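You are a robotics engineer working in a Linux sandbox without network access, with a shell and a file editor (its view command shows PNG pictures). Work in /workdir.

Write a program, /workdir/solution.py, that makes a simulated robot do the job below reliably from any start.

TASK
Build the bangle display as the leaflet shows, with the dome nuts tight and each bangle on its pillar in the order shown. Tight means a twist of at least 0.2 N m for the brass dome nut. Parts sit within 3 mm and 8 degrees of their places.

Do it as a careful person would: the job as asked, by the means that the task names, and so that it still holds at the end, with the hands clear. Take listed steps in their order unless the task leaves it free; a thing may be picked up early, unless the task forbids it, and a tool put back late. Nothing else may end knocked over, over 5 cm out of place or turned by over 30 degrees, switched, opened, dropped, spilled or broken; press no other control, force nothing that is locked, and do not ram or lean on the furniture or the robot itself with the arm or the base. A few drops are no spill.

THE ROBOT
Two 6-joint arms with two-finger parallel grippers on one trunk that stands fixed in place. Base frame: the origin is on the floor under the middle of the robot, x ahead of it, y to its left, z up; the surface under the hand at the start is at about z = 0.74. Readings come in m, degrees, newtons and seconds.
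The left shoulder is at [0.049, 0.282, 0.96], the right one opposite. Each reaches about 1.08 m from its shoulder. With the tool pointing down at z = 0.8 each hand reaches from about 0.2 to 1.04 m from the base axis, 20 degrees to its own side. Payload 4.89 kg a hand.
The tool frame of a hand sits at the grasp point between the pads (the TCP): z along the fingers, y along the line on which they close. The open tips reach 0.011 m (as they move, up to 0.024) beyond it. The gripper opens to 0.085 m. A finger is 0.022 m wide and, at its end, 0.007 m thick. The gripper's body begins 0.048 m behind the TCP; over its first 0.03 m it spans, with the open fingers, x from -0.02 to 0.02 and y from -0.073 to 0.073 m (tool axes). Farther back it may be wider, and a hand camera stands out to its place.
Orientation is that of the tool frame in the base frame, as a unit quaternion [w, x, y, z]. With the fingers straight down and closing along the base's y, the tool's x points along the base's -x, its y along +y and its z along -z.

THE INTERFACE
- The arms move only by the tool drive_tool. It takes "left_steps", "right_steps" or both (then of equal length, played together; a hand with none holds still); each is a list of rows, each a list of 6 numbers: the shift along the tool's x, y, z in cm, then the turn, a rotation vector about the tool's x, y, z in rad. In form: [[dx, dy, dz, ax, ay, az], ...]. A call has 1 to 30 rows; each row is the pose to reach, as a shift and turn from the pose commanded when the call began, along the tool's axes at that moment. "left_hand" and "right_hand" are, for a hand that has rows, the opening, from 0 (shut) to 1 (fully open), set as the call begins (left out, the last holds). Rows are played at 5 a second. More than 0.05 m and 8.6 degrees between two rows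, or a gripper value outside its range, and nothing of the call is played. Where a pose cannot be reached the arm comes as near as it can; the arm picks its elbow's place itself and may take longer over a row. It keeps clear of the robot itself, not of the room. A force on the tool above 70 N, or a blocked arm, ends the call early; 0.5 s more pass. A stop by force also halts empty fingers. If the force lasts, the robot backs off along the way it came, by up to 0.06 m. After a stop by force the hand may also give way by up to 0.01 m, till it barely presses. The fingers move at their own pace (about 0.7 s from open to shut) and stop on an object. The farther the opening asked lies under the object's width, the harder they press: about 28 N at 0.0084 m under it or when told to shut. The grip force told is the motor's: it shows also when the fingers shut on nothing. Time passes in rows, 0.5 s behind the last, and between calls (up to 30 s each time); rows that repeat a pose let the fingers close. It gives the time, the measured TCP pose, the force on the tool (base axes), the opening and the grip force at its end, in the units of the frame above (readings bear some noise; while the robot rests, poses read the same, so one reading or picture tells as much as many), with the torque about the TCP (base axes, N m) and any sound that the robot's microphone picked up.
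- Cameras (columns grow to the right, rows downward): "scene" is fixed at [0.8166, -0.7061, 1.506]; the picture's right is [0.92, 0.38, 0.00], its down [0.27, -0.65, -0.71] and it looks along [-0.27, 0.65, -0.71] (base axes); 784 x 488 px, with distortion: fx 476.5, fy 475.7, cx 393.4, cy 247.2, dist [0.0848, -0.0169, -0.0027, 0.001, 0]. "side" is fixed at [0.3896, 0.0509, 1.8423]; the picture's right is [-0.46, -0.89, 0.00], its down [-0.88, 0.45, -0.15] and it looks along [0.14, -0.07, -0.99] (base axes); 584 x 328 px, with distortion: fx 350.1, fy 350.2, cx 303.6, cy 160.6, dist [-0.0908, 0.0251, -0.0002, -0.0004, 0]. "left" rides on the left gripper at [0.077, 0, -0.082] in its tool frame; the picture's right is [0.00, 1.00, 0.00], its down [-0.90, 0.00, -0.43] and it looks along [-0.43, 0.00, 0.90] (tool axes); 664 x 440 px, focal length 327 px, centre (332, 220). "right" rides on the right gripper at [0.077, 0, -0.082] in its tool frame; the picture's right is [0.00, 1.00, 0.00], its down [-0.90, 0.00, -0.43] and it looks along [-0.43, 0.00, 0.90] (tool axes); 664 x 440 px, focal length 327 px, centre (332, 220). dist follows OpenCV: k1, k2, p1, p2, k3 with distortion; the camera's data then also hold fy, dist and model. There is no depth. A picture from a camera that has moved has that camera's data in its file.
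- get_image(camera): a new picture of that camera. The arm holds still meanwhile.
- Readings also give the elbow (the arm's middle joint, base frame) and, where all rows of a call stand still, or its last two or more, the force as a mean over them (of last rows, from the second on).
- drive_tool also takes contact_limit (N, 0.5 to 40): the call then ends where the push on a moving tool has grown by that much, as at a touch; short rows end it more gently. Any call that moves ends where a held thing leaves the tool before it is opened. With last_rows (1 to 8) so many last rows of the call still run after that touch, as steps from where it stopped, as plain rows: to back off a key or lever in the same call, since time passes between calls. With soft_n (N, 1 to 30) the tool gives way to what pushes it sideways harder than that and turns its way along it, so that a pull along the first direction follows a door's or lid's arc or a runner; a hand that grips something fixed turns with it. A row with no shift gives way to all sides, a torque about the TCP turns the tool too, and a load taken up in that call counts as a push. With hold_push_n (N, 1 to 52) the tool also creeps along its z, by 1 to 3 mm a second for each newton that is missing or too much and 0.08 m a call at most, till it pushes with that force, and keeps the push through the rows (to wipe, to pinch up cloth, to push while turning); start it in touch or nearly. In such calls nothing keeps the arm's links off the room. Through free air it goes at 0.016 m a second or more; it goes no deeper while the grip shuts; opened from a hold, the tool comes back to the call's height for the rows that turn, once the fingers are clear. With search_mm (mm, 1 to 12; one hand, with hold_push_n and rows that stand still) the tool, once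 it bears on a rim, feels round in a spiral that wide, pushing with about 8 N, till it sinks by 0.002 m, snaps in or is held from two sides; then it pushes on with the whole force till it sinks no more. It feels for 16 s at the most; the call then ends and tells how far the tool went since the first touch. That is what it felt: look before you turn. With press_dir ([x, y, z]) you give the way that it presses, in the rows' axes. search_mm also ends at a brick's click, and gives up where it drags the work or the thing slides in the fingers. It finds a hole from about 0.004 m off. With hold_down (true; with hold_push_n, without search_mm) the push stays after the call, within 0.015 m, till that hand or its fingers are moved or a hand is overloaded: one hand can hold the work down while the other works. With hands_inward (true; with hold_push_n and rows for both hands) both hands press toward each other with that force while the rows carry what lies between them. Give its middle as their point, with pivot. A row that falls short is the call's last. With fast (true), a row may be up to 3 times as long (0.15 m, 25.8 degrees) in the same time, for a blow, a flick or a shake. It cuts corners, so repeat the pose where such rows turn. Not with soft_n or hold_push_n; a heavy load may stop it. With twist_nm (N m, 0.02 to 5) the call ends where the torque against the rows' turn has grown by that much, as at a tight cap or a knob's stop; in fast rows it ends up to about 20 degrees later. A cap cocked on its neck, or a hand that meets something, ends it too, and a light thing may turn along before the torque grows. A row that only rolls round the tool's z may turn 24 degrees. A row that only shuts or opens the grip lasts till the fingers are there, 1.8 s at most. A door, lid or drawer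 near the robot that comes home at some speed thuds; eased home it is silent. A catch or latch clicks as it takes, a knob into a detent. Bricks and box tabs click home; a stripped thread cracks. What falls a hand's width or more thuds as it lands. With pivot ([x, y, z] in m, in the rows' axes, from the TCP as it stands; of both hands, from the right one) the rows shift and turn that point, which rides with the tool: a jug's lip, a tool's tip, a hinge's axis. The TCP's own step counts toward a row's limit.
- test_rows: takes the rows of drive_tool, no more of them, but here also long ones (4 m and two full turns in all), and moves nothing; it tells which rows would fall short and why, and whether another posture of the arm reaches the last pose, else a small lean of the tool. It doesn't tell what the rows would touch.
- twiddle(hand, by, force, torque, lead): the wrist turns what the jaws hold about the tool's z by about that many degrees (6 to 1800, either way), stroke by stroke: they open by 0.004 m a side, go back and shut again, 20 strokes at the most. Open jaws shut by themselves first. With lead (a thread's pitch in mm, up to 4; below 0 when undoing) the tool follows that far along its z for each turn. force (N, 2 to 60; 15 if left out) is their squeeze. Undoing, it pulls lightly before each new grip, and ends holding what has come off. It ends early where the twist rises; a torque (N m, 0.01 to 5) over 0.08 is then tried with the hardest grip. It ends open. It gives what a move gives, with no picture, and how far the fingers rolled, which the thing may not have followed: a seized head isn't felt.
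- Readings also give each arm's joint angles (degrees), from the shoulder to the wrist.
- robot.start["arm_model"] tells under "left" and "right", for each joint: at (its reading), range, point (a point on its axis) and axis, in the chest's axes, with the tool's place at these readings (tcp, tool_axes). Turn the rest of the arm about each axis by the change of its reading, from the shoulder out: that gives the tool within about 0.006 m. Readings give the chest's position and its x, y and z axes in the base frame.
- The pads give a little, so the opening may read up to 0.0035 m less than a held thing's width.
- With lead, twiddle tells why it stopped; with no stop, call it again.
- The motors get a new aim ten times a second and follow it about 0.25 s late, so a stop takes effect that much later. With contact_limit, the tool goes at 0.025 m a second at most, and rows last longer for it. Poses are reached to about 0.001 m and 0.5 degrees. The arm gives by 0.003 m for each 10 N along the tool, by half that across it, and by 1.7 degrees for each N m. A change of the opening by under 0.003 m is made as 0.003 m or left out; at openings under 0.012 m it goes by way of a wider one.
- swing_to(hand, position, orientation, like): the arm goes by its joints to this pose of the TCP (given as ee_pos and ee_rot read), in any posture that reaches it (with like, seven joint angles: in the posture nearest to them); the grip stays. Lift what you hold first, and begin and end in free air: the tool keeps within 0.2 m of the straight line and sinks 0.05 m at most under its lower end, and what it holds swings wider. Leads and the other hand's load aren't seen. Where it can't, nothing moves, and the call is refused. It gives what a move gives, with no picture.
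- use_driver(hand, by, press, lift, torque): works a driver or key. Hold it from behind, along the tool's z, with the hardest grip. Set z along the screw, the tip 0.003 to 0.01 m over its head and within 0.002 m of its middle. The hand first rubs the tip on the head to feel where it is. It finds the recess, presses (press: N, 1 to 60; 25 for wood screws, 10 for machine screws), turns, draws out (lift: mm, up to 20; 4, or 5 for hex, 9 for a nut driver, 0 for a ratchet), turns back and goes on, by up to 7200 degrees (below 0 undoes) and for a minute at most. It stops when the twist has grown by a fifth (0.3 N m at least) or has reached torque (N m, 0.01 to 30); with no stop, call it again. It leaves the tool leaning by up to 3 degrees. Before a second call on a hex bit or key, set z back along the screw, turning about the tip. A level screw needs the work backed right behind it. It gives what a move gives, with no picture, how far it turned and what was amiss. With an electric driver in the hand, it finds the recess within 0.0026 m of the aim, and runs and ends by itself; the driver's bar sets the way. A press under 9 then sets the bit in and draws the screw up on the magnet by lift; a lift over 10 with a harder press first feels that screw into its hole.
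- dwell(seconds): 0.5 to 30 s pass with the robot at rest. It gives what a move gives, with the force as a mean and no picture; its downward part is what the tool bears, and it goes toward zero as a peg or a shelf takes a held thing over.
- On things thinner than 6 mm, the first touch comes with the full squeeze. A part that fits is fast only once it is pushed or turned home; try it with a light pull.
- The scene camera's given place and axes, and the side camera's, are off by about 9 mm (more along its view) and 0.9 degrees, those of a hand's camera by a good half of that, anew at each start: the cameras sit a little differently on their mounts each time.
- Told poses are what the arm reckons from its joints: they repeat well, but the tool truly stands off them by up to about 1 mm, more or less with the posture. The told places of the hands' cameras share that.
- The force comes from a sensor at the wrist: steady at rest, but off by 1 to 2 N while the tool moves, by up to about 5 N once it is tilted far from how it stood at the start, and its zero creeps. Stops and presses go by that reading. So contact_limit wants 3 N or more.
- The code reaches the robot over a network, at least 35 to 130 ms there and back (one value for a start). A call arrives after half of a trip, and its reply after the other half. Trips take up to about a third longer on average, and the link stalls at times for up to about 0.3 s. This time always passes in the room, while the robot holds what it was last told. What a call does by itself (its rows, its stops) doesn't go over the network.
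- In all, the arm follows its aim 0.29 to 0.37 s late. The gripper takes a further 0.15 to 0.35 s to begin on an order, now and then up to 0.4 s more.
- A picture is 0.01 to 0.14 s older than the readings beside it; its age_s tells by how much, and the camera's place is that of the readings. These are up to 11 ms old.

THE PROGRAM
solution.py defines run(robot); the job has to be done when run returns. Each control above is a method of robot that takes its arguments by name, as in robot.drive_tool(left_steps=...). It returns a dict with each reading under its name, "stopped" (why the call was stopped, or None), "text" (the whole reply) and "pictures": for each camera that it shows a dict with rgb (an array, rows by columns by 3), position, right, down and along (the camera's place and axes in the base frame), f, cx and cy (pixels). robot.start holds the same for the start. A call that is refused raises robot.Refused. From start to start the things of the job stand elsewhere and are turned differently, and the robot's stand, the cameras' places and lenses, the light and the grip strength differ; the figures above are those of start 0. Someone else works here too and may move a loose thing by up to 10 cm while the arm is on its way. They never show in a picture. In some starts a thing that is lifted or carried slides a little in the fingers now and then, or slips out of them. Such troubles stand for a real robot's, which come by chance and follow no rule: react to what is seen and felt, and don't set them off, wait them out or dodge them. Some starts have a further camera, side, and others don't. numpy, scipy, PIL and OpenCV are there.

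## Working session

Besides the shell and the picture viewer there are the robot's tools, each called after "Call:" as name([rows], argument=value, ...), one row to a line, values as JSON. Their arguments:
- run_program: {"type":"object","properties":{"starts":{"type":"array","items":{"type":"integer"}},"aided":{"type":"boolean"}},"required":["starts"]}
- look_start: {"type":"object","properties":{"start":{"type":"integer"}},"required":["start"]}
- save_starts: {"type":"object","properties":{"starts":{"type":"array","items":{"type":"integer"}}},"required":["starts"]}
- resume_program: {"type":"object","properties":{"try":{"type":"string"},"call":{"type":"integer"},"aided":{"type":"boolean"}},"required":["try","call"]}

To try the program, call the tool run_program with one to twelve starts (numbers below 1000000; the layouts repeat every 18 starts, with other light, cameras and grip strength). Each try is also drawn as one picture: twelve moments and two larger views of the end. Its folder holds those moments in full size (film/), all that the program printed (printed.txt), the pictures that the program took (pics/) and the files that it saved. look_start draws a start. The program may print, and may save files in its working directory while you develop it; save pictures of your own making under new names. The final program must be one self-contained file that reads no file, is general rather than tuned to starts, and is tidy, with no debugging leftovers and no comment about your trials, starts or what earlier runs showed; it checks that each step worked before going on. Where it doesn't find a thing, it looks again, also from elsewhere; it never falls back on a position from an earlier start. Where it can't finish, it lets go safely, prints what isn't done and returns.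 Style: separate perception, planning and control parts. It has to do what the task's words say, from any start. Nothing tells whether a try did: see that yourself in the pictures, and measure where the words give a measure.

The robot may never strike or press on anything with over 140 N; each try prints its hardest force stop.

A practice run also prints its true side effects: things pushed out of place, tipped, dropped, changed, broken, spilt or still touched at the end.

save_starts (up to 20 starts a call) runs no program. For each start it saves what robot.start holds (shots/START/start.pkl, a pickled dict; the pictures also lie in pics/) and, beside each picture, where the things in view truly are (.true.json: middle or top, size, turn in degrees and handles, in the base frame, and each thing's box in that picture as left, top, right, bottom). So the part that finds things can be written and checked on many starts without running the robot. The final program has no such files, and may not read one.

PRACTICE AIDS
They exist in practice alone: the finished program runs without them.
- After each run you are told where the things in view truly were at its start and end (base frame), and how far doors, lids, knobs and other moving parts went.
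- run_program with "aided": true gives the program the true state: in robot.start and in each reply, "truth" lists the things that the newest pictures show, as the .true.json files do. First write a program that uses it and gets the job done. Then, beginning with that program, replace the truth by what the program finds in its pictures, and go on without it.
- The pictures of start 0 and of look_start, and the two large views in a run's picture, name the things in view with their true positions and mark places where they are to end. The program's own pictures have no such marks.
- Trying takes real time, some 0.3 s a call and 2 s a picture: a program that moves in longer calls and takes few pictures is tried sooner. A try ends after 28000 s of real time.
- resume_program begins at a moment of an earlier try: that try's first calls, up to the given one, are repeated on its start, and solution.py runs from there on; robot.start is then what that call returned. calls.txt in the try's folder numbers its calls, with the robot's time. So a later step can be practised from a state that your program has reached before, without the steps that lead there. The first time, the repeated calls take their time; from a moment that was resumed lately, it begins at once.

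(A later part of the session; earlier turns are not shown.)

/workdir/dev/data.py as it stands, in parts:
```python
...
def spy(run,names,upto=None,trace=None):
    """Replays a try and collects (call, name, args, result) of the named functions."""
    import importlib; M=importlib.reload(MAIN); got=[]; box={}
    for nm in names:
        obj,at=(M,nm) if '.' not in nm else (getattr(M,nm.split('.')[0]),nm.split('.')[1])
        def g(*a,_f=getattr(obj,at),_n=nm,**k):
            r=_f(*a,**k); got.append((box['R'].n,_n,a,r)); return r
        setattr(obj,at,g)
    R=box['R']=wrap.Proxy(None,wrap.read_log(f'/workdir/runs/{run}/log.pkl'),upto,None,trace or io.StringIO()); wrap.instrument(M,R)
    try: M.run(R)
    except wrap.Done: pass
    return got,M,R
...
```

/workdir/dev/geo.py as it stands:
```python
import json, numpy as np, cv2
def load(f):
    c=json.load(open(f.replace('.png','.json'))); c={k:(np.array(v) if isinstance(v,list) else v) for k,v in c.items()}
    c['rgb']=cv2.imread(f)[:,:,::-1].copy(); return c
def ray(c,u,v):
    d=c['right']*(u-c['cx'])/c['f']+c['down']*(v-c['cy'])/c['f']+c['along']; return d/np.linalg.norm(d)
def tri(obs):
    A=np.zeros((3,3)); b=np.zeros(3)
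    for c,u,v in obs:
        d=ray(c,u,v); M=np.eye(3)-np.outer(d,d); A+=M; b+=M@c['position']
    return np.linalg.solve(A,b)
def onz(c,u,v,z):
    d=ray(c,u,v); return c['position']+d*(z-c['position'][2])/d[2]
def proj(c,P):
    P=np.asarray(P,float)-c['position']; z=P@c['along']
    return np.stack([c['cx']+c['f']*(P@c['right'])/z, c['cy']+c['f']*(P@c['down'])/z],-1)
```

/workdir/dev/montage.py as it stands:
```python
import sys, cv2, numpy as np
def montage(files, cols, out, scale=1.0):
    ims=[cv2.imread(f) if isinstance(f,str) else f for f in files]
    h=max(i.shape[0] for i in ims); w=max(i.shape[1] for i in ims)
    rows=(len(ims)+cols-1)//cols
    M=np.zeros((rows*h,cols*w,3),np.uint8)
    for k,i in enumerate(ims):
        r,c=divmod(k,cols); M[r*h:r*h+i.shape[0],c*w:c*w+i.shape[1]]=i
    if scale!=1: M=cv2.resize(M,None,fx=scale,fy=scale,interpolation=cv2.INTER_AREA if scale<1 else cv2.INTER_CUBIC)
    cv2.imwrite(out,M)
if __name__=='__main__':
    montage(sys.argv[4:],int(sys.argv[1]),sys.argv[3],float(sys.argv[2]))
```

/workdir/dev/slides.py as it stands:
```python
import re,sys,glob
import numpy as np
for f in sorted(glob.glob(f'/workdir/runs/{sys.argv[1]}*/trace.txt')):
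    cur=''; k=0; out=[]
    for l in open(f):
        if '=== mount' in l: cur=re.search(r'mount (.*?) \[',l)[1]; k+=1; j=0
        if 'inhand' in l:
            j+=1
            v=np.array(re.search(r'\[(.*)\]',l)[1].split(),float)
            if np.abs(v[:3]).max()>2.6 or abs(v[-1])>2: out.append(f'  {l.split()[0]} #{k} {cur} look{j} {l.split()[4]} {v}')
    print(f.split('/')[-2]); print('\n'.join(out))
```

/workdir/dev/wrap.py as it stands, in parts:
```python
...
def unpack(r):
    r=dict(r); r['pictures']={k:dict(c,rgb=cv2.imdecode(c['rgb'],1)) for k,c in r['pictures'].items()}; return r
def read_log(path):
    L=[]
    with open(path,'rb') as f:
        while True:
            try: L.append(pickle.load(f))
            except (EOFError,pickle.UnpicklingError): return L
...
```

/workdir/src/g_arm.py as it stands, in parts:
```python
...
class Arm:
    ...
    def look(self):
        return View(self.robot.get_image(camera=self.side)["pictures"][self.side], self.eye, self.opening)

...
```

Call:
run_program(starts=[36,37,38,39,40,41,42,43,44,45,46,47], aided=true)

```text
start 36: the program ran to its end; ended at 1206 s after 542 calls; force stops 0; side effects: none; picture: runs/029_start36/film.png
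truly, at the start (base frame, m): oak display base middle [0.62, 0.019, 0.789], turned -93.0 degrees; cream velvet pillar middle [0.485, -0.192, 0.771], turned -142.0 degrees; cream velvet pillar middle [0.592, -0.232, 0.771], turned -173.0 degrees; cream velvet pillar middle [0.826, -0.171, 0.771], turned -76.0 degrees; black display bangle middle [0.718, 0.373, 0.745], turned -136.0 degrees; tan display bangle middle [0.71, -0.265, 0.745], turned -170.0 degrees; red display bangle middle [0.426, 0.157, 0.745], turned -115.0 degrees; brown studded display bangle middle [0.529, -0.335, 0.745], turned -123.0 degrees; pink glitter display bangle middle [0.755, 0.26, 0.745], turned -108.0 degrees; silver glitter display bangle middle [0.578, 0.382, 0.745], turned 6.0 degrees; blue display bangle middle [0.576, 0.261, 0.745], turned -149.0 degrees; green display bangle middle [0.444, 0.397, 0.745], turned 158.0 degrees; purple display bangle middle [0.636, -0.37, 0.745], turned -75.0 degrees; black sign post middle [0.752, -0.109, 0.827], turned -108.0 degrees; black sign post middle [0.735, -0.16, 0.827], turned -108.0 degrees; header sign middle [0.777, 0.073, 0.765], turned 131.0 degrees
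truly, at the end (base frame, m): oak display base middle [0.618, 0.02, 0.789], turned -94.0 degrees; cream velvet pillar middle [0.603, 0.022, 0.793], turned -146.0 degrees; cream velvet pillar middle [0.597, -0.078, 0.793], turned -176.0 degrees; cream velvet pillar middle [0.609, 0.121, 0.793], turned -80.0 degrees; black display bangle middle [0.609, 0.12, 0.767], turned 151.0 degrees; tan display bangle middle [0.608, 0.121, 0.778], turned 177.0 degrees; red display bangle middle [0.609, 0.12, 0.789], turned -160.0 degrees; brown studded display bangle middle [0.603, 0.021, 0.767], turned 153.0 degrees; pink glitter display bangle middle [0.603, 0.02, 0.778], turned 178.0 degrees; silver glitter display bangle middle [0.603, 0.022, 0.789], turned -159.0 degrees; blue display bangle middle [0.597, -0.079, 0.767], turned 152.0 degrees; green display bangle middle [0.596, -0.08, 0.778], turned 178.0 degrees; purple display bangle middle [0.596, -0.078, 0.789], turned -160.0 degrees; black sign post middle [0.668, 0.067, 0.829], turned -67.0 degrees; black sign post middle [0.661, -0.032, 0.829], turned -104.0 degrees; header sign middle [0.665, 0.017, 0.922], turned 86.0 degrees
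calls 542 t 1206.4 cpu 39

start 37: the program ran to its end; ended at 1241 s after 593 calls; force stops 0; side effects: none; picture: runs/029_start37/film.png
truly, at the start (base frame, m): oak display base middle [0.612, 0.02, 0.789], turned -90.0 degrees; cream velvet pillar middle [0.57, -0.393, 0.771], turned 171.0 degrees; cream velvet pillar middle [0.759, -0.204, 0.771], turned -94.0 degrees; cream velvet pillar middle [0.684, -0.208, 0.771], turned 76.0 degrees; black display bangle middle [0.797, 0.295, 0.745], turned 146.0 degrees; tan display bangle middle [0.794, -0.314, 0.745], turned -2.0 degrees; red display bangle middle [0.467, 0.261, 0.745], turned 18.0 degrees; brown studded display bangle middle [0.504, -0.279, 0.745], turned -47.0 degrees; pink glitter display bangle middle [0.668, 0.25, 0.745], turned 91.0 degrees; silver glitter display bangle middle [0.576, 0.368, 0.745], turned -64.0 degrees; blue display bangle middle [0.564, 0.243, 0.745], turned -95.0 degrees; green display bangle middle [0.464, 0.388, 0.745], turned -82.0 degrees; purple display bangle middle [0.463, -0.098, 0.745], turned 14.0 degrees; black sign post middle [0.734, -0.004, 0.827], turned -97.0 degrees; black sign post middle [0.727, -0.058, 0.827], turned -97.0 degrees; header sign middle [0.807, 0.036, 0.765], turned 97.0 degrees
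truly, at the end (base frame, m): oak display base middle [0.611, 0.02, 0.789], turned -90.0 degrees; cream velvet pillar middle [0.594, -0.079, 0.793], turned 171.0 degrees; cream velvet pillar middle [0.595, 0.12, 0.793], turned -94.0 degrees; cream velvet pillar middle [0.595, 0.021, 0.793], turned 75.0 degrees; black display bangle middle [0.596, 0.119, 0.767], turned 156.0 degrees; tan display bangle middle [0.596, 0.12, 0.778], turned -179.0 degrees; red display bangle middle [0.597, 0.12, 0.789], turned -158.0 degrees; brown studded display bangle middle [0.595, 0.02, 0.767], turned 158.0 degrees; pink glitter display bangle middle [0.596, 0.02, 0.778], turned 180.0 degrees; silver glitter display bangle middle [0.595, 0.019, 0.789], turned -156.0 degrees; blue display bangle middle [0.595, -0.08, 0.767], turned 154.0 degrees; green display bangle middle [0.596, -0.08, 0.778], turned -179.0 degrees; purple display bangle middle [0.595, -0.082, 0.789], turned -155.0 degrees; black sign post middle [0.657, 0.069, 0.829], turned -95.0 degrees; black sign post middle [0.657, -0.03, 0.829], turned -97.0 degrees; header sign middle [0.658, 0.019, 0.922], turned 90.0 degrees
calls 593 t 1240.9 cpu 44

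start 38: the program ran to its end; ended at 395 s after 165 calls; force stops 0; side effects: none; picture: runs/029_start38/film.png
truly, at the start (base frame, m): oak display base middle [0.616, -0.09, 0.789], turned -89.0 degrees; cream velvet pillar middle [0.699, -0.336, 0.771], turned -101.0 degrees; cream velvet pillar middle [0.475, -0.268, 0.771], turned 144.0 degrees; cream velvet pillar middle [0.901, -0.241, 0.771], turned -13.0 degrees; black display bangle middle [0.757, 0.26, 0.745], turned -179.0 degrees; tan display bangle middle [0.8, -0.453, 0.745], turned -28.0 degrees; red display bangle middle [0.5, 0.156, 0.745], turned 165.0 degrees; brown studded display bangle middle [0.575, -0.469, 0.745], turned 57.0 degrees; pink glitter display bangle middle [0.787, 0.159, 0.745], turned -90.0 degrees; silver glitter display bangle middle [0.601, 0.281, 0.745], turned 1.0 degrees; blue display bangle middle [0.618, 0.15, 0.745], turned 29.0 degrees; green display bangle middle [0.474, 0.249, 0.745], turned 89.0 degrees; purple display bangle middle [0.589, -0.325, 0.745], turned -61.0 degrees; black sign post middle [0.75, -0.155, 0.827], turned -86.0 degrees; black sign post middle [0.754, -0.209, 0.827], turned -86.0 degrees; header sign middle [0.767, 0.01, 0.765], turned -118.0 degrees
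truly, at the end (base frame, m): oak display base middle [0.616, -0.09, 0.789], turned -89.0 degrees; cream velvet pillar middle [0.699, -0.336, 0.771], turned -101.0 degrees; cream velvet pillar middle [0.475, -0.268, 0.771], turned 144.0 degrees; cream velvet pillar middle [0.81, -0.225, 0.771], turned -11.0 degrees; black display bangle middle [0.757, 0.26, 0.745], turned -179.0 degrees; tan display bangle middle [0.8, -0.453, 0.745], turned -28.0 degrees; red display bangle middle [0.5, 0.156, 0.745], turned 165.0 degrees; brown studded display bangle middle [0.575, -0.469, 0.745], turned 57.0 degrees; pink glitter display bangle middle [0.787, 0.159, 0.745], turned -90.0 degrees; silver glitter display bangle middle [0.601, 0.281, 0.745], turned 1.0 degrees; blue display bangle middle [0.618, 0.15, 0.745], turned 29.0 degrees; green display bangle middle [0.474, 0.249, 0.745], turned 89.0 degrees; purple display bangle middle [0.589, -0.325, 0.745], turned -61.0 degrees; black sign post middle [0.75, -0.155, 0.827], turned -86.0 degrees; black sign post middle [0.754, -0.209, 0.827], turned -86.0 degrees; header sign middle [0.767, 0.01, 0.765], turned -118.0 degrees
Trying again: the pillar is not between the fingers.
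Trying again: the pillar is not where it was.
Trying again: the pillar is not where it was.
Trying again: the pillar is not where it was.
Trying again: the pillar is not where it was.
Trying again: the pillar is not where it was.
Trying again: the pillar is not where it was.
Stopped: the pillar is not where it was. Not done: set the left pillar, set the middle pillar, set the right pillar, set the left dome nut, set the middle dome nut, set the right dome nut, tighten the left dome nut, tighten the middle dome nut, tighten the right dome nut, put on the black bangle, put on the brown bangle, put on the blue bangle, put on the tan bangle, put on the pink bangle, put on the green bangle, put on the red bangle, put on the silver bangle, put on the purple bangle, set the left post, set the right post, set the header sign.
calls 165 t 395.1 cpu 25

start 39: the program ran to its end; ended at 1344 s after 643 calls; force stops 0; side effects: none; picture: runs/029_start39/film.png
truly, at the start (base frame, m): oak display base middle [0.712, -0.08, 0.789], turned -90.0 degrees; cream velvet pillar middle [0.542, -0.2, 0.771], turned -87.0 degrees; cream velvet pillar middle [0.696, -0.324, 0.771], turned -103.0 degrees; cream velvet pillar middle [0.828, -0.31, 0.771], turned 92.0 degrees; black display bangle middle [0.904, 0.232, 0.745], turned 21.0 degrees; tan display bangle middle [0.895, -0.436, 0.745], turned 35.0 degrees; red display bangle middle [0.554, 0.042, 0.745], turned 40.0 degrees; brown studded display bangle middle [0.574, -0.283, 0.745], turned 169.0 degrees; pink glitter display bangle middle [0.758, 0.148, 0.745], turned 138.0 degrees; silver glitter display bangle middle [0.681, 0.259, 0.745], turned -69.0 degrees; blue display bangle middle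 [0.602, 0.14, 0.745], turned -3.0 degrees; green display bangle middle [0.573, 0.27, 0.745], turned 121.0 degrees; purple display bangle middle [0.611, -0.423, 0.745], turned 122.0 degrees; black sign post middle [0.875, -0.18, 0.827], turned -78.0 degrees; black sign post middle [0.887, -0.233, 0.827], turned -78.0 degrees; header sign middle [0.86, 0.044, 0.765], turned 107.0 degrees
truly, at the end (base frame, m): oak display base middle [0.709, -0.079, 0.789], turned -91.0 degrees; cream velvet pillar middle [0.694, 0.022, 0.793], turned -87.0 degrees; cream velvet pillar middle [0.692, -0.178, 0.793], turned -104.0 degrees; cream velvet pillar middle [0.693, -0.078, 0.793], turned 92.0 degrees; black display bangle middle [0.695, 0.021, 0.767], turned 153.0 degrees; tan display bangle middle [0.694, 0.022, 0.778], turned -177.0 degrees; red display bangle middle [0.694, 0.022, 0.789], turned -155.0 degrees; brown studded display bangle middle [0.694, -0.079, 0.767], turned 156.0 degrees; pink glitter display bangle middle [0.695, -0.079, 0.778], turned 180.0 degrees; silver glitter display bangle middle [0.695, -0.079, 0.789], turned -157.0 degrees; blue display bangle middle [0.692, -0.178, 0.767], turned 155.0 degrees; green display bangle middle [0.692, -0.177, 0.778], turned -180.0 degrees; purple display bangle middle [0.692, -0.178, 0.789], turned -155.0 degrees; black sign post middle [0.756, -0.029, 0.829], turned -78.0 degrees; black sign post middle [0.755, -0.13, 0.83], turned -78.0 degrees; header sign middle [0.756, -0.08, 0.922], turned 89.0 degrees
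calls 643 t 1343.8 cpu 38

start 40: the program ran to its end; ended at 1366 s after 687 calls; force stops 0; side effects: none; picture: runs/029_start40/film.png
truly, at the start (base frame, m): oak display base middle [0.711, -0.021, 0.789], turned -90.0 degrees; cream velvet pillar middle [0.594, -0.22, 0.771], turned 65.0 degrees; cream velvet pillar middle [0.748, -0.255, 0.771], turned -118.0 degrees; cream velvet pillar middle [0.93, -0.352, 0.771], turned 140.0 degrees; black display bangle middle [0.85, 0.07, 0.745], turned -166.0 degrees; tan display bangle middle [0.832, -0.412, 0.745], turned -133.0 degrees; red display bangle middle [0.561, 0.27, 0.745], turned -39.0 degrees; brown studded display bangle middle [0.592, -0.397, 0.745], turned 81.0 degrees; pink glitter display bangle middle [0.876, 0.238, 0.745], turned -100.0 degrees; silver glitter display bangle middle [0.74, 0.337, 0.745], turned -117.0 degrees; blue display bangle middle [0.712, 0.203, 0.745], turned -35.0 degrees; green display bangle middle [0.565, 0.113, 0.745], turned -119.0 degrees; purple display bangle middle [0.701, -0.392, 0.745], turned 138.0 degrees; black sign post middle [0.842, -0.142, 0.827], turned -95.0 degrees; black sign post middle [0.838, -0.195, 0.827], turned -95.0 degrees; header sign middle [0.914, -0.146, 0.765], turned 79.0 degrees
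truly, at the end (base frame, m): oak display base middle [0.709, -0.022, 0.789], turned -89.0 degrees; cream velvet pillar middle [0.691, 0.078, 0.793], turned 66.0 degrees; cream velvet pillar middle [0.692, -0.022, 0.793], turned -118.0 degrees; cream velvet pillar middle [0.693, -0.123, 0.793], turned 139.0 degrees; black display bangle middle [0.692, 0.078, 0.767], turned 157.0 degrees; tan display bangle middle [0.692, 0.077, 0.778], turned -180.0 degrees; red display bangle middle [0.691, 0.078, 0.789], turned -156.0 degrees; brown studded display bangle middle [0.691, -0.022, 0.767], turned 156.0 degrees; pink glitter display bangle middle [0.694, -0.022, 0.778], turned -178.0 degrees; silver glitter display bangle middle [0.692, -0.022, 0.789], turned -154.0 degrees; blue display bangle middle [0.693, -0.121, 0.767], turned 158.0 degrees; green display bangle middle [0.693, -0.123, 0.778], turned -178.0 degrees; purple display bangle middle [0.693, -0.122, 0.789], turned -154.0 degrees; black sign post middle [0.754, 0.029, 0.829], turned -95.0 degrees; black sign post middle [0.755, -0.071, 0.829], turned -94.0 degrees; header sign middle [0.754, -0.022, 0.922], turned 90.0 degrees
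Trying again: the dome nut slipped out of the fingers.
Trying again: the red bangle is not seen on its seat.
calls 687 t 1365.6 cpu 41

start 41: the program ran to its end; ended at 1243 s after 576 calls; force stops 0; side effects: none; picture: runs/029_start41/film.png
truly, at the start (base frame, m): oak display base middle [0.588, 0.025, 0.789], turned -89.0 degrees; cream velvet pillar middle [0.782, -0.199, 0.771], turned 127.0 degrees; cream velvet pillar middle [0.644, -0.233, 0.771], turned 129.0 degrees; cream velvet pillar middle [0.565, -0.376, 0.771], turned -162.0 degrees; black display bangle middle [0.846, 0.333, 0.745], turned 176.0 degrees; tan display bangle middle [0.725, -0.372, 0.745], turned 178.0 degrees; red display bangle middle [0.473, 0.245, 0.745], turned 152.0 degrees; brown studded display bangle middle [0.456, -0.244, 0.745], turned -22.0 degrees; pink glitter display bangle middle [0.742, 0.257, 0.745], turned 28.0 degrees; silver glitter display bangle middle [0.663, 0.388, 0.745], turned -83.0 degrees; blue display bangle middle [0.603, 0.256, 0.745], turned -113.0 degrees; green display bangle middle [0.528, 0.37, 0.745], turned -138.0 degrees; purple display bangle middle [0.453, -0.06, 0.745], turned 14.0 degrees; black sign post middle [0.745, -0.048, 0.827], turned -79.0 degrees; black sign post middle [0.756, -0.101, 0.827], turned -79.0 degrees; header sign middle [0.783, 0.076, 0.765], turned -73.0 degrees
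truly, at the end (base frame, m): oak display base middle [0.587, 0.024, 0.789], turned -89.0 degrees; cream velvet pillar middle [0.569, 0.125, 0.793], turned 127.0 degrees; cream velvet pillar middle [0.57, 0.025, 0.793], turned 130.0 degrees; cream velvet pillar middle [0.572, -0.075, 0.793], turned -161.0 degrees; black display bangle middle [0.569, 0.123, 0.767], turned 157.0 degrees; tan display bangle middle [0.57, 0.125, 0.778], turned 179.0 degrees; red display bangle middle [0.569, 0.124, 0.789], turned -155.0 degrees; brown studded display bangle middle [0.571, 0.023, 0.767], turned 154.0 degrees; pink glitter display bangle middle [0.571, 0.024, 0.778], turned 180.0 degrees; silver glitter display bangle middle [0.571, 0.024, 0.789], turned -157.0 degrees; blue display bangle middle [0.571, -0.077, 0.767], turned 157.0 degrees; green display bangle middle [0.572, -0.077, 0.778], turned 179.0 degrees; purple display bangle middle [0.57, -0.077, 0.789], turned -155.0 degrees; black sign post middle [0.633, 0.075, 0.829], turned -71.0 degrees; black sign post middle [0.633, -0.025, 0.829], turned -78.0 degrees; header sign middle [0.632, 0.024, 0.922], turned -90.0 degrees
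Trying again: the post is not where it was.
calls 576 t 1243.0 cpu 41

start 42: the program ran to its end; ended at 1238 s after 548 calls; force stops 0; side effects: none; picture: runs/029_start42/film.png
truly, at the start (base frame, m): oak display base middle [0.607, 0.155, 0.789], turned -87.0 degrees; cream velvet pillar middle [0.493, -0.109, 0.771], turned 178.0 degrees; cream velvet pillar middle [0.586, -0.092, 0.771], turned -117.0 degrees; cream velvet pillar middle [0.825, -0.187, 0.771], turned 99.0 degrees; black display bangle middle [0.884, 0.419, 0.745], turned 134.0 degrees; tan display bangle middle [0.724, -0.278, 0.745], turned 140.0 degrees; red display bangle middle [0.443, 0.284, 0.745], turned 41.0 degrees; brown studded display bangle middle [0.608, -0.213, 0.745], turned 22.0 degrees; pink glitter display bangle middle [0.758, 0.333, 0.745], turned -30.0 degrees; silver glitter display bangle middle [0.591, 0.483, 0.745], turned 27.0 degrees; blue display bangle middle [0.661, 0.371, 0.745], turned 92.0 degrees; green display bangle middle [0.478, 0.474, 0.745], turned -55.0 degrees; purple display bangle middle [0.722, -0.116, 0.745], turned -119.0 degrees; black sign post middle [0.729, 0.025, 0.827], turned -98.0 degrees; black sign post middle [0.721, -0.029, 0.827], turned -98.0 degrees; header sign middle [0.751, 0.148, 0.765], turned -111.0 degrees
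truly, at the end (base frame, m): oak display base middle [0.605, 0.156, 0.789], turned -88.0 degrees; cream velvet pillar middle [0.588, 0.155, 0.793], turned -179.0 degrees; cream velvet pillar middle [0.584, 0.255, 0.793], turned -115.0 degrees; cream velvet pillar middle [0.592, 0.055, 0.793], turned 101.0 degrees; black display bangle middle [0.585, 0.254, 0.767], turned 157.0 degrees; tan display bangle middle [0.584, 0.255, 0.778], turned -178.0 degrees; red display bangle middle [0.584, 0.255, 0.789], turned -152.0 degrees; brown studded display bangle middle [0.588, 0.155, 0.767], turned 158.0 degrees; pink glitter display bangle middle [0.589, 0.156, 0.778], turned -179.0 degrees; silver glitter display bangle middle [0.588, 0.155, 0.789], turned -154.0 degrees; blue display bangle middle [0.594, 0.054, 0.767], turned 158.0 degrees; green display bangle middle [0.593, 0.056, 0.778], turned -179.0 degrees; purple display bangle middle [0.593, 0.055, 0.789], turned -153.0 degrees; black sign post middle [0.648, 0.207, 0.829], turned -96.0 degrees; black sign post middle [0.653, 0.108, 0.829], turned -96.0 degrees; header sign middle [0.651, 0.158, 0.922], turned -88.0 degrees
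calls 548 t 1238.1 cpu 43

start 43: the program ran to its end; ended at 1408 s after 655 calls; force stops 0; side effects: none; picture: runs/029_start43/film.png
truly, at the start (base frame, m): oak display base middle [0.624, 0.12, 0.789], turned -89.0 degrees; cream velvet pillar middle [0.492, 0.016, 0.771], turned -180.0 degrees; cream velvet pillar middle [0.726, -0.156, 0.771], turned -97.0 degrees; cream velvet pillar middle [0.804, 0.142, 0.771], turned -177.0 degrees; black display bangle middle [0.852, 0.464, 0.745], turned 79.0 degrees; tan display bangle middle [0.826, -0.268, 0.745], turned 141.0 degrees; red display bangle middle [0.486, 0.291, 0.745], turned -82.0 degrees; brown studded display bangle middle [0.478, -0.216, 0.745], turned -175.0 degrees; pink glitter display bangle middle [0.733, 0.399, 0.745], turned -9.0 degrees; silver glitter display bangle middle [0.582, 0.479, 0.745], turned 55.0 degrees; blue display bangle middle [0.596, 0.344, 0.745], turned -117.0 degrees; green display bangle middle [0.468, 0.405, 0.745], turned 15.0 degrees; purple display bangle middle [0.629, -0.23, 0.745], turned -55.0 degrees; black sign post middle [0.76, 0.049, 0.827], turned -74.0 degrees; black sign post middle [0.775, -0.003, 0.827], turned -74.0 degrees; header sign middle [0.726, 0.175, 0.765], turned -86.0 degrees
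truly, at the end (base frame, m): oak display base middle [0.621, 0.121, 0.789], turned -90.0 degrees; cream velvet pillar middle [0.604, 0.121, 0.793], turned -179.0 degrees; cream velvet pillar middle [0.606, 0.02, 0.793], turned -97.0 degrees; cream velvet pillar middle [0.603, 0.221, 0.793], turned -177.0 degrees; black display bangle middle [0.605, 0.221, 0.767], turned 156.0 degrees; tan display bangle middle [0.605, 0.22, 0.778], turned -178.0 degrees; red display bangle middle [0.605, 0.222, 0.789], turned -155.0 degrees; brown studded display bangle middle [0.606, 0.121, 0.767], turned 153.0 degrees; pink glitter display bangle middle [0.605, 0.121, 0.778], turned 178.0 degrees; silver glitter display bangle middle [0.604, 0.121, 0.789], turned -156.0 degrees; blue display bangle middle [0.606, 0.021, 0.767], turned 153.0 degrees; green display bangle middle [0.606, 0.022, 0.778], turned -178.0 degrees; purple display bangle middle [0.606, 0.02, 0.789], turned -155.0 degrees; black sign post middle [0.667, 0.172, 0.829], turned -73.0 degrees; black sign post middle [0.668, 0.072, 0.829], turned -73.0 degrees; header sign middle [0.667, 0.122, 0.922], turned -89.0 degrees
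Trying again: the dome nut is not between the fingers.
Trying again: the dome nut is not where it was.
Trying again: the header sign is not where it was.
Trying again: the header sign is not where it was.
Trying again: the header sign is not where it was.
Trying again: the header sign is not where it was.
Trying again: the header sign is not where it was.
calls 655 t 1407.8 cpu 56

start 44: the program ran to its end; ended at 496 s after 213 calls; force stops 0; side effects: none; picture: runs/029_start44/film.png
truly, at the start (base frame, m): oak display base middle [0.762, -0.03, 0.789], turned -90.0 degrees; cream velvet pillar middle [0.607, -0.207, 0.771], turned -108.0 degrees; cream velvet pillar middle [0.898, -0.251, 0.771], turned 71.0 degrees; cream velvet pillar middle [0.809, -0.27, 0.771], turned -173.0 degrees; black display bangle middle [0.923, 0.304, 0.745], turned 50.0 degrees; tan display bangle middle [0.967, -0.361, 0.745], turned -38.0 degrees; red display bangle middle [0.758, 0.194, 0.745], turned -37.0 degrees; brown studded display bangle middle [0.659, -0.448, 0.745], turned 88.0 degrees; pink glitter display bangle middle [0.865, 0.198, 0.745], turned 93.0 degrees; silver glitter display bangle middle [0.616, 0.238, 0.745], turned -131.0 degrees; blue display bangle middle [0.813, 0.315, 0.745], turned -16.0 degrees; green display bangle middle [0.609, 0.121, 0.745], turned -54.0 degrees; purple display bangle middle [0.712, -0.291, 0.745], turned 46.0 degrees; black sign post middle [0.905, -0.122, 0.827], turned -72.0 degrees; black sign post middle [0.922, -0.173, 0.827], turned -72.0 degrees; header sign middle [0.953, 0.125, 0.765], turned 80.0 degrees
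truly, at the end (base frame, m): oak display base middle [0.762, -0.03, 0.789], turned -90.0 degrees; cream velvet pillar middle [0.745, 0.07, 0.793], turned -107.0 degrees; cream velvet pillar middle [0.745, -0.03, 0.793], turned 75.0 degrees; cream velvet pillar middle [0.793, -0.236, 0.771], turned -165.0 degrees; black display bangle middle [0.923, 0.304, 0.745], turned 50.0 degrees; tan display bangle middle [0.967, -0.361, 0.745], turned -38.0 degrees; red display bangle middle [0.758, 0.194, 0.745], turned -37.0 degrees; brown studded display bangle middle [0.659, -0.448, 0.745], turned 88.0 degrees; pink glitter display bangle middle [0.865, 0.198, 0.745], turned 93.0 degrees; silver glitter display bangle middle [0.616, 0.238, 0.745], turned -131.0 degrees; blue display bangle middle [0.813, 0.315, 0.745], turned -16.0 degrees; green display bangle middle [0.609, 0.121, 0.745], turned -54.0 degrees; purple display bangle middle [0.712, -0.291, 0.745], turned 46.0 degrees; black sign post middle [0.905, -0.122, 0.827], turned -72.0 degrees; black sign post middle [0.922, -0.173, 0.827], turned -72.0 degrees; header sign middle [0.953, 0.125, 0.765], turned 80.0 degrees
Trying again: the pillar slipped out of the fingers.
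Trying again: the pillar is not where it was.
Trying again: the pillar is not where it was.
Trying again: the pillar is not where it was.
Trying again: the pillar is not where it was.
Trying again: the pillar is not where it was.
Trying again: the pillar is not where it was.
Stopped: the pillar is not where it was. Not done: set the right pillar, set the left dome nut, set the middle dome nut, set the right dome nut, tighten the left dome nut, tighten the middle dome nut, tighten the right dome nut, put on the black bangle, put on the brown bangle, put on the blue bangle, put on the tan bangle, put on the pink bangle, put on the green bangle, put on the red bangle, put on the silver bangle, put on the purple bangle, set the left post, set the right post, set the header sign.
calls 213 t 496.1 cpu 31

start 45: the program ran to its end; ended at 1214 s after 572 calls; force stops 0; side effects: none; picture: runs/029_start45/film.png
truly, at the start (base frame, m): oak display base middle [0.649, -0.125, 0.789], turned -83.0 degrees; cream velvet pillar middle [0.509, -0.29, 0.771], turned -20.0 degrees; cream velvet pillar middle [0.842, -0.245, 0.771], turned 130.0 degrees; cream velvet pillar middle [0.499, -0.19, 0.771], turned 65.0 degrees; black display bangle middle [0.619, 0.195, 0.745], turned 89.0 degrees; tan display bangle middle [0.738, -0.401, 0.745], turned 117.0 degrees; red display bangle middle [0.518, 0.119, 0.745], turned 64.0 degrees; brown studded display bangle middle [0.513, -0.432, 0.745], turned -20.0 degrees; pink glitter display bangle middle [0.858, 0.176, 0.745], turned -97.0 degrees; silver glitter display bangle middle [0.727, 0.327, 0.745], turned -61.0 degrees; blue display bangle middle [0.76, 0.192, 0.745], turned 91.0 degrees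; green display bangle middle [0.604, 0.327, 0.745], turned -32.0 degrees; purple display bangle middle [0.626, -0.399, 0.745], turned 145.0 degrees; black sign post middle [0.79, -0.082, 0.827], turned -81.0 degrees; black sign post middle [0.798, -0.135, 0.827], turned -81.0 degrees; header sign middle [0.701, 0.092, 0.765], turned -166.0 degrees
truly, at the end (base frame, m): oak display base middle [0.648, -0.125, 0.789], turned -83.0 degrees; cream velvet pillar middle [0.645, -0.226, 0.793], turned -20.0 degrees; cream velvet pillar middle [0.632, -0.127, 0.793], turned 129.0 degrees; cream velvet pillar middle [0.62, -0.027, 0.793], turned 65.0 degrees; black display bangle middle [0.62, -0.029, 0.767], turned 162.0 degrees; tan display bangle middle [0.621, -0.027, 0.778], turned -174.0 degrees; red display bangle middle [0.62, -0.029, 0.789], turned -147.0 degrees; brown studded display bangle middle [0.632, -0.128, 0.767], turned 165.0 degrees; pink glitter display bangle middle [0.632, -0.128, 0.778], turned -172.0 degrees; silver glitter display bangle middle [0.633, -0.128, 0.789], turned -149.0 degrees; blue display bangle middle [0.645, -0.226, 0.767], turned 160.0 degrees; green display bangle middle [0.645, -0.227, 0.778], turned -171.0 degrees; purple display bangle middle [0.645, -0.226, 0.789], turned -149.0 degrees; black sign post middle [0.688, -0.07, 0.829], turned -82.0 degrees; black sign post middle [0.7, -0.169, 0.829], turned -82.0 degrees; header sign middle [0.694, -0.12, 0.922], turned 97.0 degrees
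calls 572 t 1213.7 cpu 43

start 46: the program ran to its end; ended at 1209 s after 537 calls; force stops 0; side effects: none; picture: runs/029_start46/film.png
truly, at the start (base frame, m): oak display base middle [0.764, 0.038, 0.789], turned -91.0 degrees; cream velvet pillar middle [0.581, -0.188, 0.771], turned 115.0 degrees; cream velvet pillar middle [0.641, -0.063, 0.771], turned 114.0 degrees; cream velvet pillar middle [0.587, -0.297, 0.771], turned 127.0 degrees; black display bangle middle [1.02, 0.319, 0.745], turned 72.0 degrees; tan display bangle middle [0.952, -0.246, 0.745], turned -92.0 degrees; red display bangle middle [0.639, 0.292, 0.745], turned -168.0 degrees; brown studded display bangle middle [0.781, -0.182, 0.745], turned 99.0 degrees; pink glitter display bangle middle [0.9, 0.268, 0.745], turned -150.0 degrees; silver glitter display bangle middle [0.74, 0.254, 0.745], turned 6.0 degrees; blue display bangle middle [0.63, 0.125, 0.745], turned 93.0 degrees; green display bangle middle [0.747, 0.36, 0.745], turned -107.0 degrees; purple display bangle middle [0.729, -0.312, 0.745], turned 80.0 degrees; black sign post middle [0.884, -0.081, 0.827], turned -100.0 degrees; black sign post middle [0.875, -0.134, 0.827], turned -100.0 degrees; header sign middle [0.893, 0.062, 0.765], turned -81.0 degrees
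truly, at the end (base frame, m): oak display base middle [0.763, 0.038, 0.789], turned -90.0 degrees; cream velvet pillar middle [0.747, 0.038, 0.793], turned 115.0 degrees; cream velvet pillar middle [0.748, 0.137, 0.793], turned 113.0 degrees; cream velvet pillar middle [0.746, -0.062, 0.793], turned 127.0 degrees; black display bangle middle [0.748, 0.137, 0.767], turned 154.0 degrees; tan display bangle middle [0.75, 0.137, 0.778], turned 178.0 degrees; red display bangle middle [0.748, 0.136, 0.789], turned -157.0 degrees; brown studded display bangle middle [0.748, 0.038, 0.767], turned 155.0 degrees; pink glitter display bangle middle [0.749, 0.037, 0.778], turned -180.0 degrees; silver glitter display bangle middle [0.747, 0.038, 0.789], turned -153.0 degrees; blue display bangle middle [0.747, -0.063, 0.767], turned 153.0 degrees; green display bangle middle [0.746, -0.063, 0.778], turned 177.0 degrees; purple display bangle middle [0.747, -0.062, 0.789], turned -156.0 degrees; black sign post middle [0.81, 0.087, 0.829], turned -130.0 degrees; black sign post middle [0.809, -0.013, 0.829], turned -100.0 degrees; header sign middle [0.809, 0.036, 0.922], turned -90.0 degrees
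calls 537 t 1209.2 cpu 38

start 47: the program ran to its end; ended at 1207 s after 562 calls; force stops 0; side effects: none; picture: runs/029_start47/film.png
truly, at the start (base frame, m): oak display base middle [0.576, 0.064, 0.789], turned -89.0 degrees; cream velvet pillar middle [0.418, -0.126, 0.771], turned 82.0 degrees; cream velvet pillar middle [0.574, -0.194, 0.771], turned 36.0 degrees; cream velvet pillar middle [0.694, -0.172, 0.771], turned -15.0 degrees; black display bangle middle [0.744, 0.42, 0.745], turned -17.0 degrees; tan display bangle middle [0.793, -0.164, 0.745], turned 14.0 degrees; red display bangle middle [0.448, 0.329, 0.745], turned 76.0 degrees; brown studded display bangle middle [0.44, -0.297, 0.745], turned 98.0 degrees; pink glitter display bangle middle [0.71, 0.304, 0.745], turned -75.0 degrees; silver glitter display bangle middle [0.614, 0.458, 0.745], turned -5.0 degrees; blue display bangle middle [0.6, 0.332, 0.745], turned -149.0 degrees; green display bangle middle [0.513, 0.442, 0.745], turned 137.0 degrees; purple display bangle middle [0.577, -0.31, 0.745], turned -142.0 degrees; black sign post middle [0.687, 0.014, 0.827], turned -72.0 degrees; black sign post middle [0.704, -0.037, 0.827], turned -72.0 degrees; header sign middle [0.709, 0.154, 0.765], turned -71.0 degrees
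truly, at the end (base frame, m): oak display base middle [0.573, 0.064, 0.789], turned -89.0 degrees; cream velvet pillar middle [0.555, 0.165, 0.793], turned 83.0 degrees; cream velvet pillar middle [0.558, -0.036, 0.793], turned 37.0 degrees; cream velvet pillar middle [0.557, 0.063, 0.793], turned -16.0 degrees; black display bangle middle [0.556, 0.164, 0.767], turned 157.0 degrees; tan display bangle middle [0.555, 0.163, 0.778], turned -179.0 degrees; red display bangle middle [0.555, 0.164, 0.789], turned -154.0 degrees; brown studded display bangle middle [0.558, 0.063, 0.767], turned 154.0 degrees; pink glitter display bangle middle [0.558, 0.064, 0.778], turned -177.0 degrees; silver glitter display bangle middle [0.558, 0.064, 0.789], turned -156.0 degrees; blue display bangle middle [0.559, -0.036, 0.767], turned 156.0 degrees; green display bangle middle [0.56, -0.036, 0.778], turned 180.0 degrees; purple display bangle middle [0.56, -0.036, 0.789], turned -155.0 degrees; black sign post middle [0.619, 0.115, 0.829], turned -72.0 degrees; black sign post middle [0.62, 0.015, 0.829], turned -71.0 degrees; header sign middle [0.62, 0.065, 0.922], turned -89.0 degrees
Trying again: the pillar is not between the fingers.
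Trying again: the pillar is not where it was.
calls 562 t 1207.4 cpu 42
```

```bash
cd /workdir; for s in 38 44; do echo "== $s"; grep -E "===|measure|found|!!|plan|cand|fit " runs/029_start$s/trace.txt | awk '/!!/{f=1} f' | cut -c1-170 | head -34; done
```

```text
== 38
  53  122.7 !! free the pillar is not between the fingers
  55  126.0 === mount pillar [-100.  -16.   22.    0.]
  55  126.0 plan right [ 901.3 -241.9  779.1   52.5    0.     0. ] [598.6   8.4 801.1  53.5   0.    0. ] 6.6 clutter 
  57  128.5 cand pillar [[926.3, -182.9, 740.0]]
  57  128.5 !! free the pillar is not where it was
  59  131.6 === mount pillar [-100.  -16.   22.    0.]
  59  131.6 !! search pillar [ 901.3 -241.9  740.    -0. ]
  65  142.9 cand pillar [[810.3, -224.9, 740.0]]
  71  158.2   measure pillar 3 sup 0.83/288 [ 810.6 -226.   740.     0. ] axis [0. 0. 1.]
  71  158.2 found [ 810.6 -226.   740.     0. ]
  71  158.2 plan right [ 812.9 -226.9  782.   157.5  -11.1    4.6] [599.9   6.2 804.  121.   -6.2  10.3] 9.6 clutter 
  74  168.9 cand pillar [[789.6, -217.0, 740.0]]
  74  168.9   measure pillar 1 sup 0.42/132 [ 791.8 -216.7  740.     0. ] axis [0. 0. 1.]
  74  168.9 !! free the pillar is not where it was
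  76  172.2 === mount pillar [-100.  -16.   22.    0.]
  76  172.2 !! search pillar [ 810.6 -226.   740.     0. ]
  82  185.7 cand pillar [[809.6, -225.0, 740.0], [875.6, -173.0, 740.0]]
  88  201.2   measure pillar 3 sup 0.82/287 [ 810.5 -225.8  740.     0. ] axis [0. 0. 1.]
  88  201.2 found [ 810.5 -225.8  740.     0. ]
  88  201.2 plan right [ 812.9 -226.8  782.   157.5  -11.1    4.6] [599.9   6.2 804.  121.   -6.2  10.3] 9.6 clutter 
  91  211.8 cand pillar [[789.5, -216.8, 740.0]]
  91  211.8   measure pillar 1 sup 0.42/132 [ 791.3 -217.3  740.    -0. ] axis [0. 0. 1.]
  91  211.8 !! free the pillar is not where it was
  93  215.2 === mount pillar [-100.  -16.   22.    0.]
  93  215.2 !! search pillar [ 810.5 -225.8  740.     0. ]
  99  228.0 cand pillar [[809.5, -226.8, 740.0], [875.5, -172.8, 740.0]]
 105  243.0   measure pillar 3 sup 0.82/288 [ 810.7 -225.9  740.     0. ] axis [0. 0. 1.]
 105  243.0 found [ 810.7 -225.9  740.     0. ]
 105  243.0 plan right [ 813.  -226.9  782.   157.5  -11.1    4.6] [599.9   6.2 804.  121.   -6.2  10.3] 9.6 clutter 
 108  253.8 cand pillar [[789.7, -216.9, 740.0]]
 108  253.8   measure pillar 1 sup 0.49/130 [ 787.  -220.8  740.    -0. ] axis [0. 0. 1.]
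 108  253.8 !! free the pillar is not where it was
 110  256.9 === mount pillar [-100.  -16.   22.    0.]
 110  256.9 !! search pillar [ 810.7 -225.9  740.     0. ]
== 44
  92  210.6 !! stopped in row 9 (right hand): the held thing left the tool; the commanded pose is now the measured one []
  92  210.6 !! free the pillar slipped out of the fingers
  94  213.3 === mount pillar [100. -16.  22.   0.]
  94  213.3 !! search pillar [ 794.4 -235.9  815.8    0. ]
 100  225.2 cand pillar [[793.4, -236.9, 740.0]]
 106  241.8   measure pillar 3 sup 0.77/336 [ 793.9 -237.   740.     0. ] axis [0. 0. 1.]
 106  241.8 found [ 793.9 -237.   740.     0. ]
 106  241.8 plan right [ 793.9 -237.   779.1 -105.     0.     0. ] [ 747.6 -130.8  801.1  -75.     0.     0. ] 6.6 clutter 
 108  245.7 cand pillar [[788.9, -248.0, 740.0]]
 108  245.7   measure pillar 1 sup 0.25/137 [ 787.4 -247.2  740.    -0. ] axis [0. 0. 1.]
 108  245.7 !! free the pillar is not where it was
 110  248.8 === mount pillar [100. -16.  22.   0.]
 110  248.8 !! search pillar [ 793.9 -237.   740.     0. ]
 117  265.5 cand pillar [[792.9, -238.0, 740.0]]
 123  282.1   measure pillar 3 sup 0.76/336 [ 793.9 -237.   740.     0. ] axis [0. 0. 1.]
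 123  282.1 found [ 793.9 -237.   740.     0. ]
 123  282.1 plan right [ 793.9 -237.   779.1 -105.     0.     0. ] [ 747.6 -130.8  801.1  -75.     0.     0. ] 6.6 clutter 
 125  285.9 cand pillar [[788.9, -250.0, 740.0]]
 125  285.9   measure pillar 1 sup 0.31/137 [ 787.9 -246.9  740.    -0. ] axis [0. 0. 1.]
 125  285.9 !! free the pillar is not where it was
 127  289.3 === mount pillar [100. -16.  22.   0.]
 127  289.3 !! search pillar [ 793.9 -237.   740.     0. ]
 134  305.3 cand pillar [[792.9, -238.0, 740.0]]
 140  321.9   measure pillar 3 sup 0.69/336 [ 793.8 -236.9  740.     0. ] axis [0. 0. 1.]
 140  321.9 found [ 793.8 -236.9  740.     0. ]
 140  321.9 plan right [ 793.8 -236.9  779.1 -105.     0.     0. ] [ 747.6 -130.8  801.1  -75.     0.     0. ] 6.6 clutter 
 142  325.8 cand pillar [[788.8, -249.9, 740.0]]
 142  325.8   measure pillar 1 sup 0.30/136 [ 786.3 -252.5  740.    -0. ] axis [0. 0. 1.]
 142  325.8 !! free the pillar is not where it was
 144  329.1 === mount pillar [100. -16.  22.   0.]
 144  329.1 !! search pillar [ 793.8 -236.9  740.     0. ]
 151  345.8 cand pillar [[792.8, -237.9, 740.0]]
 157  362.4   measure pillar 3 sup 0.76/336 [ 793.8 -237.1  740.     0. ] axis [0. 0. 1.]
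 157  362.4 found [ 793.8 -237.1  740.     0. ]
```

```bash
cd /workdir && for s in 43; do echo "== $s"; awk '/=== mount header/{f=1} f' runs/029_start$s/trace.txt | grep -E "===|measure|found|!!|plan|cand|fit "  | cut -c1-170 | head -50; done; cd dev; python3 slides.py 029
```

```text
== 43
 579 1264.0 === mount header sign [  0.  46. 157.   0.]
 579 1264.0 plan left [728.5 136.3 780.4 -85.8   0.    0. ] [667.7  81.6 937.4 -89.6   0.    0. ] 11.7 clutter 
 581 1267.8 cand header sign [[725.1, 191.7, 740.0], [735.1, 111.7, 740.0], [613.1, 175.7, 762.0]]
 581 1267.8   measure header sign 1 sup 0.96/190 [724.8 192.3 740.  -85.9] axis [0. 0. 1.]
 581 1267.8 plan left [723.2 213.4 782.5 -85.9   0.4  -6. ] [667.3 142.7 939.5 -89.6   0.   -6. ] 8.2 clutter 0
 583 1271.7 cand header sign [[726.3, 179.8, 740.0], [718.3, 259.8, 740.0], [608.3, 269.8, 762.0]]
 583 1271.7   measure header sign 1 sup 0.99/179 [725.8 175.5 740.  -85.9] axis [0. 0. 1.]
 583 1271.7 plan left [728.7 135.6 780.4 -85.9   0.    0. ] [667.7  81.6 937.4 -89.6   0.    0. ] 10.4 clutter 0
 585 1275.9 cand header sign [[723.3, 195.0, 740.0], [731.3, 115.0, 740.0], [617.3, 175.0, 762.0]]
 585 1275.9   measure header sign 1 sup 0.96/181 [724.4 196.  740.  -85.9] axis [0. 0. 1.]
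 585 1275.9 plan left [722.9 216.  780.4 -85.9   0.    0. ] [667.3 141.6 937.4 -89.6   0.    0. ] 7.4 clutter 0
 587 1279.8 cand header sign [[725.8, 179.5, 740.0], [607.8, 269.5, 762.0], [721.8, 259.5, 740.0]]
 587 1279.8   measure header sign 1 sup 0.98/179 [725.7 175.7 740.  -86. ] axis [0. 0. 1.]
 587 1279.8 plan left [728.5 135.8 780.4 -86.    0.    0. ] [667.7  81.6 937.4 -89.6   0.    0. ] 10.4 clutter 0
 587 1279.8 !! free the header sign is not where it was
 589 1283.7 === mount header sign [  0.  46. 157.   0.]
 589 1283.7 plan left [728.5 135.8 780.4 -86.    0.    0. ] [667.7  81.6 937.4 -89.6   0.    0. ] 10.4 clutter 
 591 1287.2 cand header sign [[725.2, 197.2, 740.0], [735.2, 117.2, 740.0], [615.2, 175.2, 762.0]]
 591 1287.2   measure header sign 1 sup 0.95/182 [724.4 195.  740.  -86. ] axis [0. 0. 1.]
 591 1287.2 plan left [723.  215.  780.4 -86.    0.    0. ] [667.3 141.6 937.4 -89.6   0.    0. ] 7.6 clutter 0
 593 1291.3 cand header sign [[725.9, 178.5, 740.0], [607.9, 270.5, 762.0], [721.9, 258.5, 740.0]]
 593 1291.3   measure header sign 1 sup 0.99/180 [725.7 175.8 740.  -85.9] axis [0. 0. 1.]
 593 1291.3 plan left [728.5 135.9 780.4 -85.9   0.    0. ] [667.7  81.6 937.4 -89.6   0.    0. ] 10.4 clutter 0
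 595 1295.5 cand header sign [[725.2, 197.3, 740.0], [731.2, 117.3, 740.0], [615.2, 175.3, 762.0]]
 595 1295.5   measure header sign 1 sup 0.95/178 [724.3 197.7 740.  -86. ] axis [0. 0. 1.]
 595 1295.5 plan left [722.9 217.6 780.4 -86.    0.    0. ] [667.3 141.6 937.4 -89.6   0.    0. ] 7.4 clutter 0
 597 1299.4 cand header sign [[725.8, 179.2, 740.0], [607.8, 269.2, 762.0], [721.8, 259.2, 740.0]]
 597 1299.4   measure header sign 1 sup 1.00/179 [725.6 175.9 740.  -85.9] axis [0. 0. 1.]
 597 1299.4 plan left [728.5 136.  780.4 -85.9   0.    0. ] [667.7  81.6 937.4 -89.6   0.    0. ] 10.5 clutter 0
 597 1299.4 !! free the header sign is not where it was
 599 1303.3 === mount header sign [  0.  46. 157.   0.]
 599 1303.3 plan left [728.5 136.  780.4 -85.9   0.    0. ] [667.7  81.6 937.4 -89.6   0.    0. ] 10.5 clutter 
 601 1306.9 cand header sign [[725.1, 195.4, 740.0], [731.1, 115.4, 740.0], [617.1, 175.4, 762.0]]
 601 1306.9   measure header sign 1 sup 0.98/188 [724.5 192.9 740.  -86. ] axis [0. 0. 1.]
 601 1306.9 plan left [723.  214.  782.5 -86.    0.4  -6. ] [667.3 142.7 939.5 -89.6   0.   -6. ] 8.2 clutter 0
 603 1310.8 cand header sign [[726.0, 180.4, 740.0], [722.0, 260.4, 740.0], [608.0, 270.4, 762.0]]
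 603 1310.8   measure header sign 1 sup 0.98/178 [725.9 175.4 740.  -85.9] axis [0. 0. 1.]
 603 1310.8 plan left [728.7 135.5 780.4 -85.9   0.    0. ] [667.7  81.6 937.4 -89.6   0.    0. ] 10.3 clutter 0
 605 1315.0 cand header sign [[723.4, 196.9, 740.0], [731.4, 116.9, 740.0], [615.4, 174.9, 762.0]]
 605 1315.0   measure header sign 1 sup 0.96/184 [724.4 195.3 740.  -86. ] axis [0. 0. 1.]
 605 1315.0 plan left [723.  215.2 780.4 -86.    0.    0. ] [667.3 141.6 937.4 -89.6   0.    0. ] 7.5 clutter 0
 607 1318.8 cand header sign [[725.9, 178.8, 740.0], [607.9, 268.8, 762.0], [721.9, 258.8, 740.0]]
 607 1318.8   measure header sign 1 sup 0.99/180 [726.  175.6 740.  -85.9] axis [0. 0. 1.]
 607 1318.8 plan left [728.8 135.7 780.4 -85.9   0.    0. ] [667.7  81.6 937.4 -89.6   0.    0. ] 10.4 clutter 0
 607 1318.8 !! free the header sign is not where it was
 609 1322.5 === mount header sign [  0.  46. 157.   0.]
 609 1322.5 plan left [728.8 135.7 780.4 -85.9   0.    0. ] [667.7  81.6 937.4 -89.6   0.    0. ] 10.4 clutter 
 611 1326.1 cand header sign [[723.5, 195.1, 740.0], [735.5, 115.1, 740.0], [615.5, 175.1, 762.0]]
 611 1326.1   measure header sign 1 sup 0.97/180 [724.2 196.7 740.  -86.1] axis [0. 0. 1.]
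 611 1326.1 plan left [722.8 216.6 780.4 -86.1   0.    0. ] [667.3 141.6 937.4 -89.6   0.    0. ] 7.5 clutter 0
029_start36
  63 #1 pillar look3 0.75/174 [-1.8  0.   1.6  3.7]
  322 #7 black bangle look3 0.81/108 [-2.3 -0.3  4.8 -0.1]
  421 #12 green bangle look3 0.66/107 [0.1 0.1 1.8 3. ]
029_start37
  337 #8 brown bangle look3 0.98/83 [-15.8  -0.6  17.5  11.3]
  370 #10 tan bangle look2 0.88/212 [ 0.7 -0.1 -5.1  1.4]
029_start38

029_start39
  412 #7 black bangle look3 0.75/110 [-1.8 -0.1  3.5 -0. ]
  556 #14 silver bangle look3 0.73/117 [ 0.  -0.2  0.7  3.2]
029_start40
  486 #9 brown bangle look3 0.71/111 [-1.5  0.3  2.  -2.7]
029_start41
  332 #7 black bangle look1 0.91/220 [ 2.8 -0.2 -1.7 -0.1]
  356 #8 brown bangle look3 0.65/117 [-1.3 -0.1  1.2 -2.2]
029_start42
  412 #11 pink bangle look3 0.94/115 [ 0.2 -0.1  0.9  2.7]
029_start43
  78 #2 pillar look3 0.74/194 [ 1.8 -0.1 -1.4 -3.2]
  122 #4 dome nut look2 0.85/47 [-1.7  0.2  2.9 -0. ]
  366 #9 black bangle look3 0.73/116 [-2.  -0.1  3.9  0. ]
  388 #10 brown bangle look4 0.63/114 [-0.9 -0.1  0.5 -2.9]
  448 #13 pink bangle look3 0.93/118 [-0.  -0.1  2.   4.6]
029_start44
  74 #2 pillar look1 0.92/193 [-1.4 -0.2  7.1 -0.1]
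029_start45
  328 #7 black bangle look3 0.72/114 [-1.9 -0.2  4.5  0. ]
  366 #9 blue bangle look3 0.81/110 [-2.2 -0.9  5.7  1.6]
029_start46
  114 #4 dome nut look2 0.85/54 [ 0.3 -0.  -0.6 -2.3]
  351 #8 brown bangle look3 0.71/119 [ 1.8  0.  -4.1 -0. ]
029_start47
  338 #9 black bangle look3 0.86/115 [-1.1  0.1  1.  -3.2]
```

```bash
cd /workdir/dev && sed -n 27,34p data.py; sed -n 50,55p data.py; cat > t_pic.py <<'E'
from data import *
import sys
ims=[]
for run,n in [a.split(':') for a in sys.argv[1:]]:
    L=wrap.read_log(f'/workdir/runs/{run}/log.pkl'); r=wrap.unpack(L[int(n)][2])
    im=np.ascontiguousarray(list(r['pictures'].values())[0]['rgb'][...,::-1]); cv2.putText(im,f'{run} {n}',(5,20),0,0.6,(0,0,255),2); ims.append(im)
while len(ims)%2: ims.append(ims[0]*0)
cv2.imwrite('/tmp/v.png',np.vstack([np.hstack(ims[i:i+2]) for i in range(0,len(ims),2)]))
E
python3 t_pic.py 029_start38:74 029_start44:108 029_start43:581 029_start43:583
```

```text
def draw(v,items,S=1):
    im=cv2.resize(np.clip(v.image,0,255).astype(np.uint8)[:,:,::-1],None,fx=S,fy=S,interpolation=cv2.INTER_CUBIC)
    for sh,F in items:
        P,_=outline(sh,v,inverse(v.camera)@F)
        for p in v.project(moved(F,P)):
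            if abs(p).max()<3000: cv2.circle(im,(int((p[0]+.5)*S),int((p[1]+.5)*S)),1 if S>1 else 0,(0,0,255),-1)
    return im
import geo
def drawm(v,items,S=1):
    im=draw(v,items,S); m=cv2.resize(v.free,None,fx=S,fy=S,interpolation=cv2.INTER_NEAREST)==0; im[m]=im[m]*0.6+np.array([40,40,0]); return im

def freeze(v): return dict(pic=dict(v.picture,rgb=cv2.imencode('.png',np.asarray(v.picture['rgb']))[1]),mount=v.eye.mount,datum=v.eye.datum,w=v.opening)
def thaw(d):
    e=Eye(); e.mount,e.datum=d['mount'],d['datum']; return View(dict(d['pic'],rgb=cv2.imdecode(d['pic']['rgb'],1)),e,d['w'])
```

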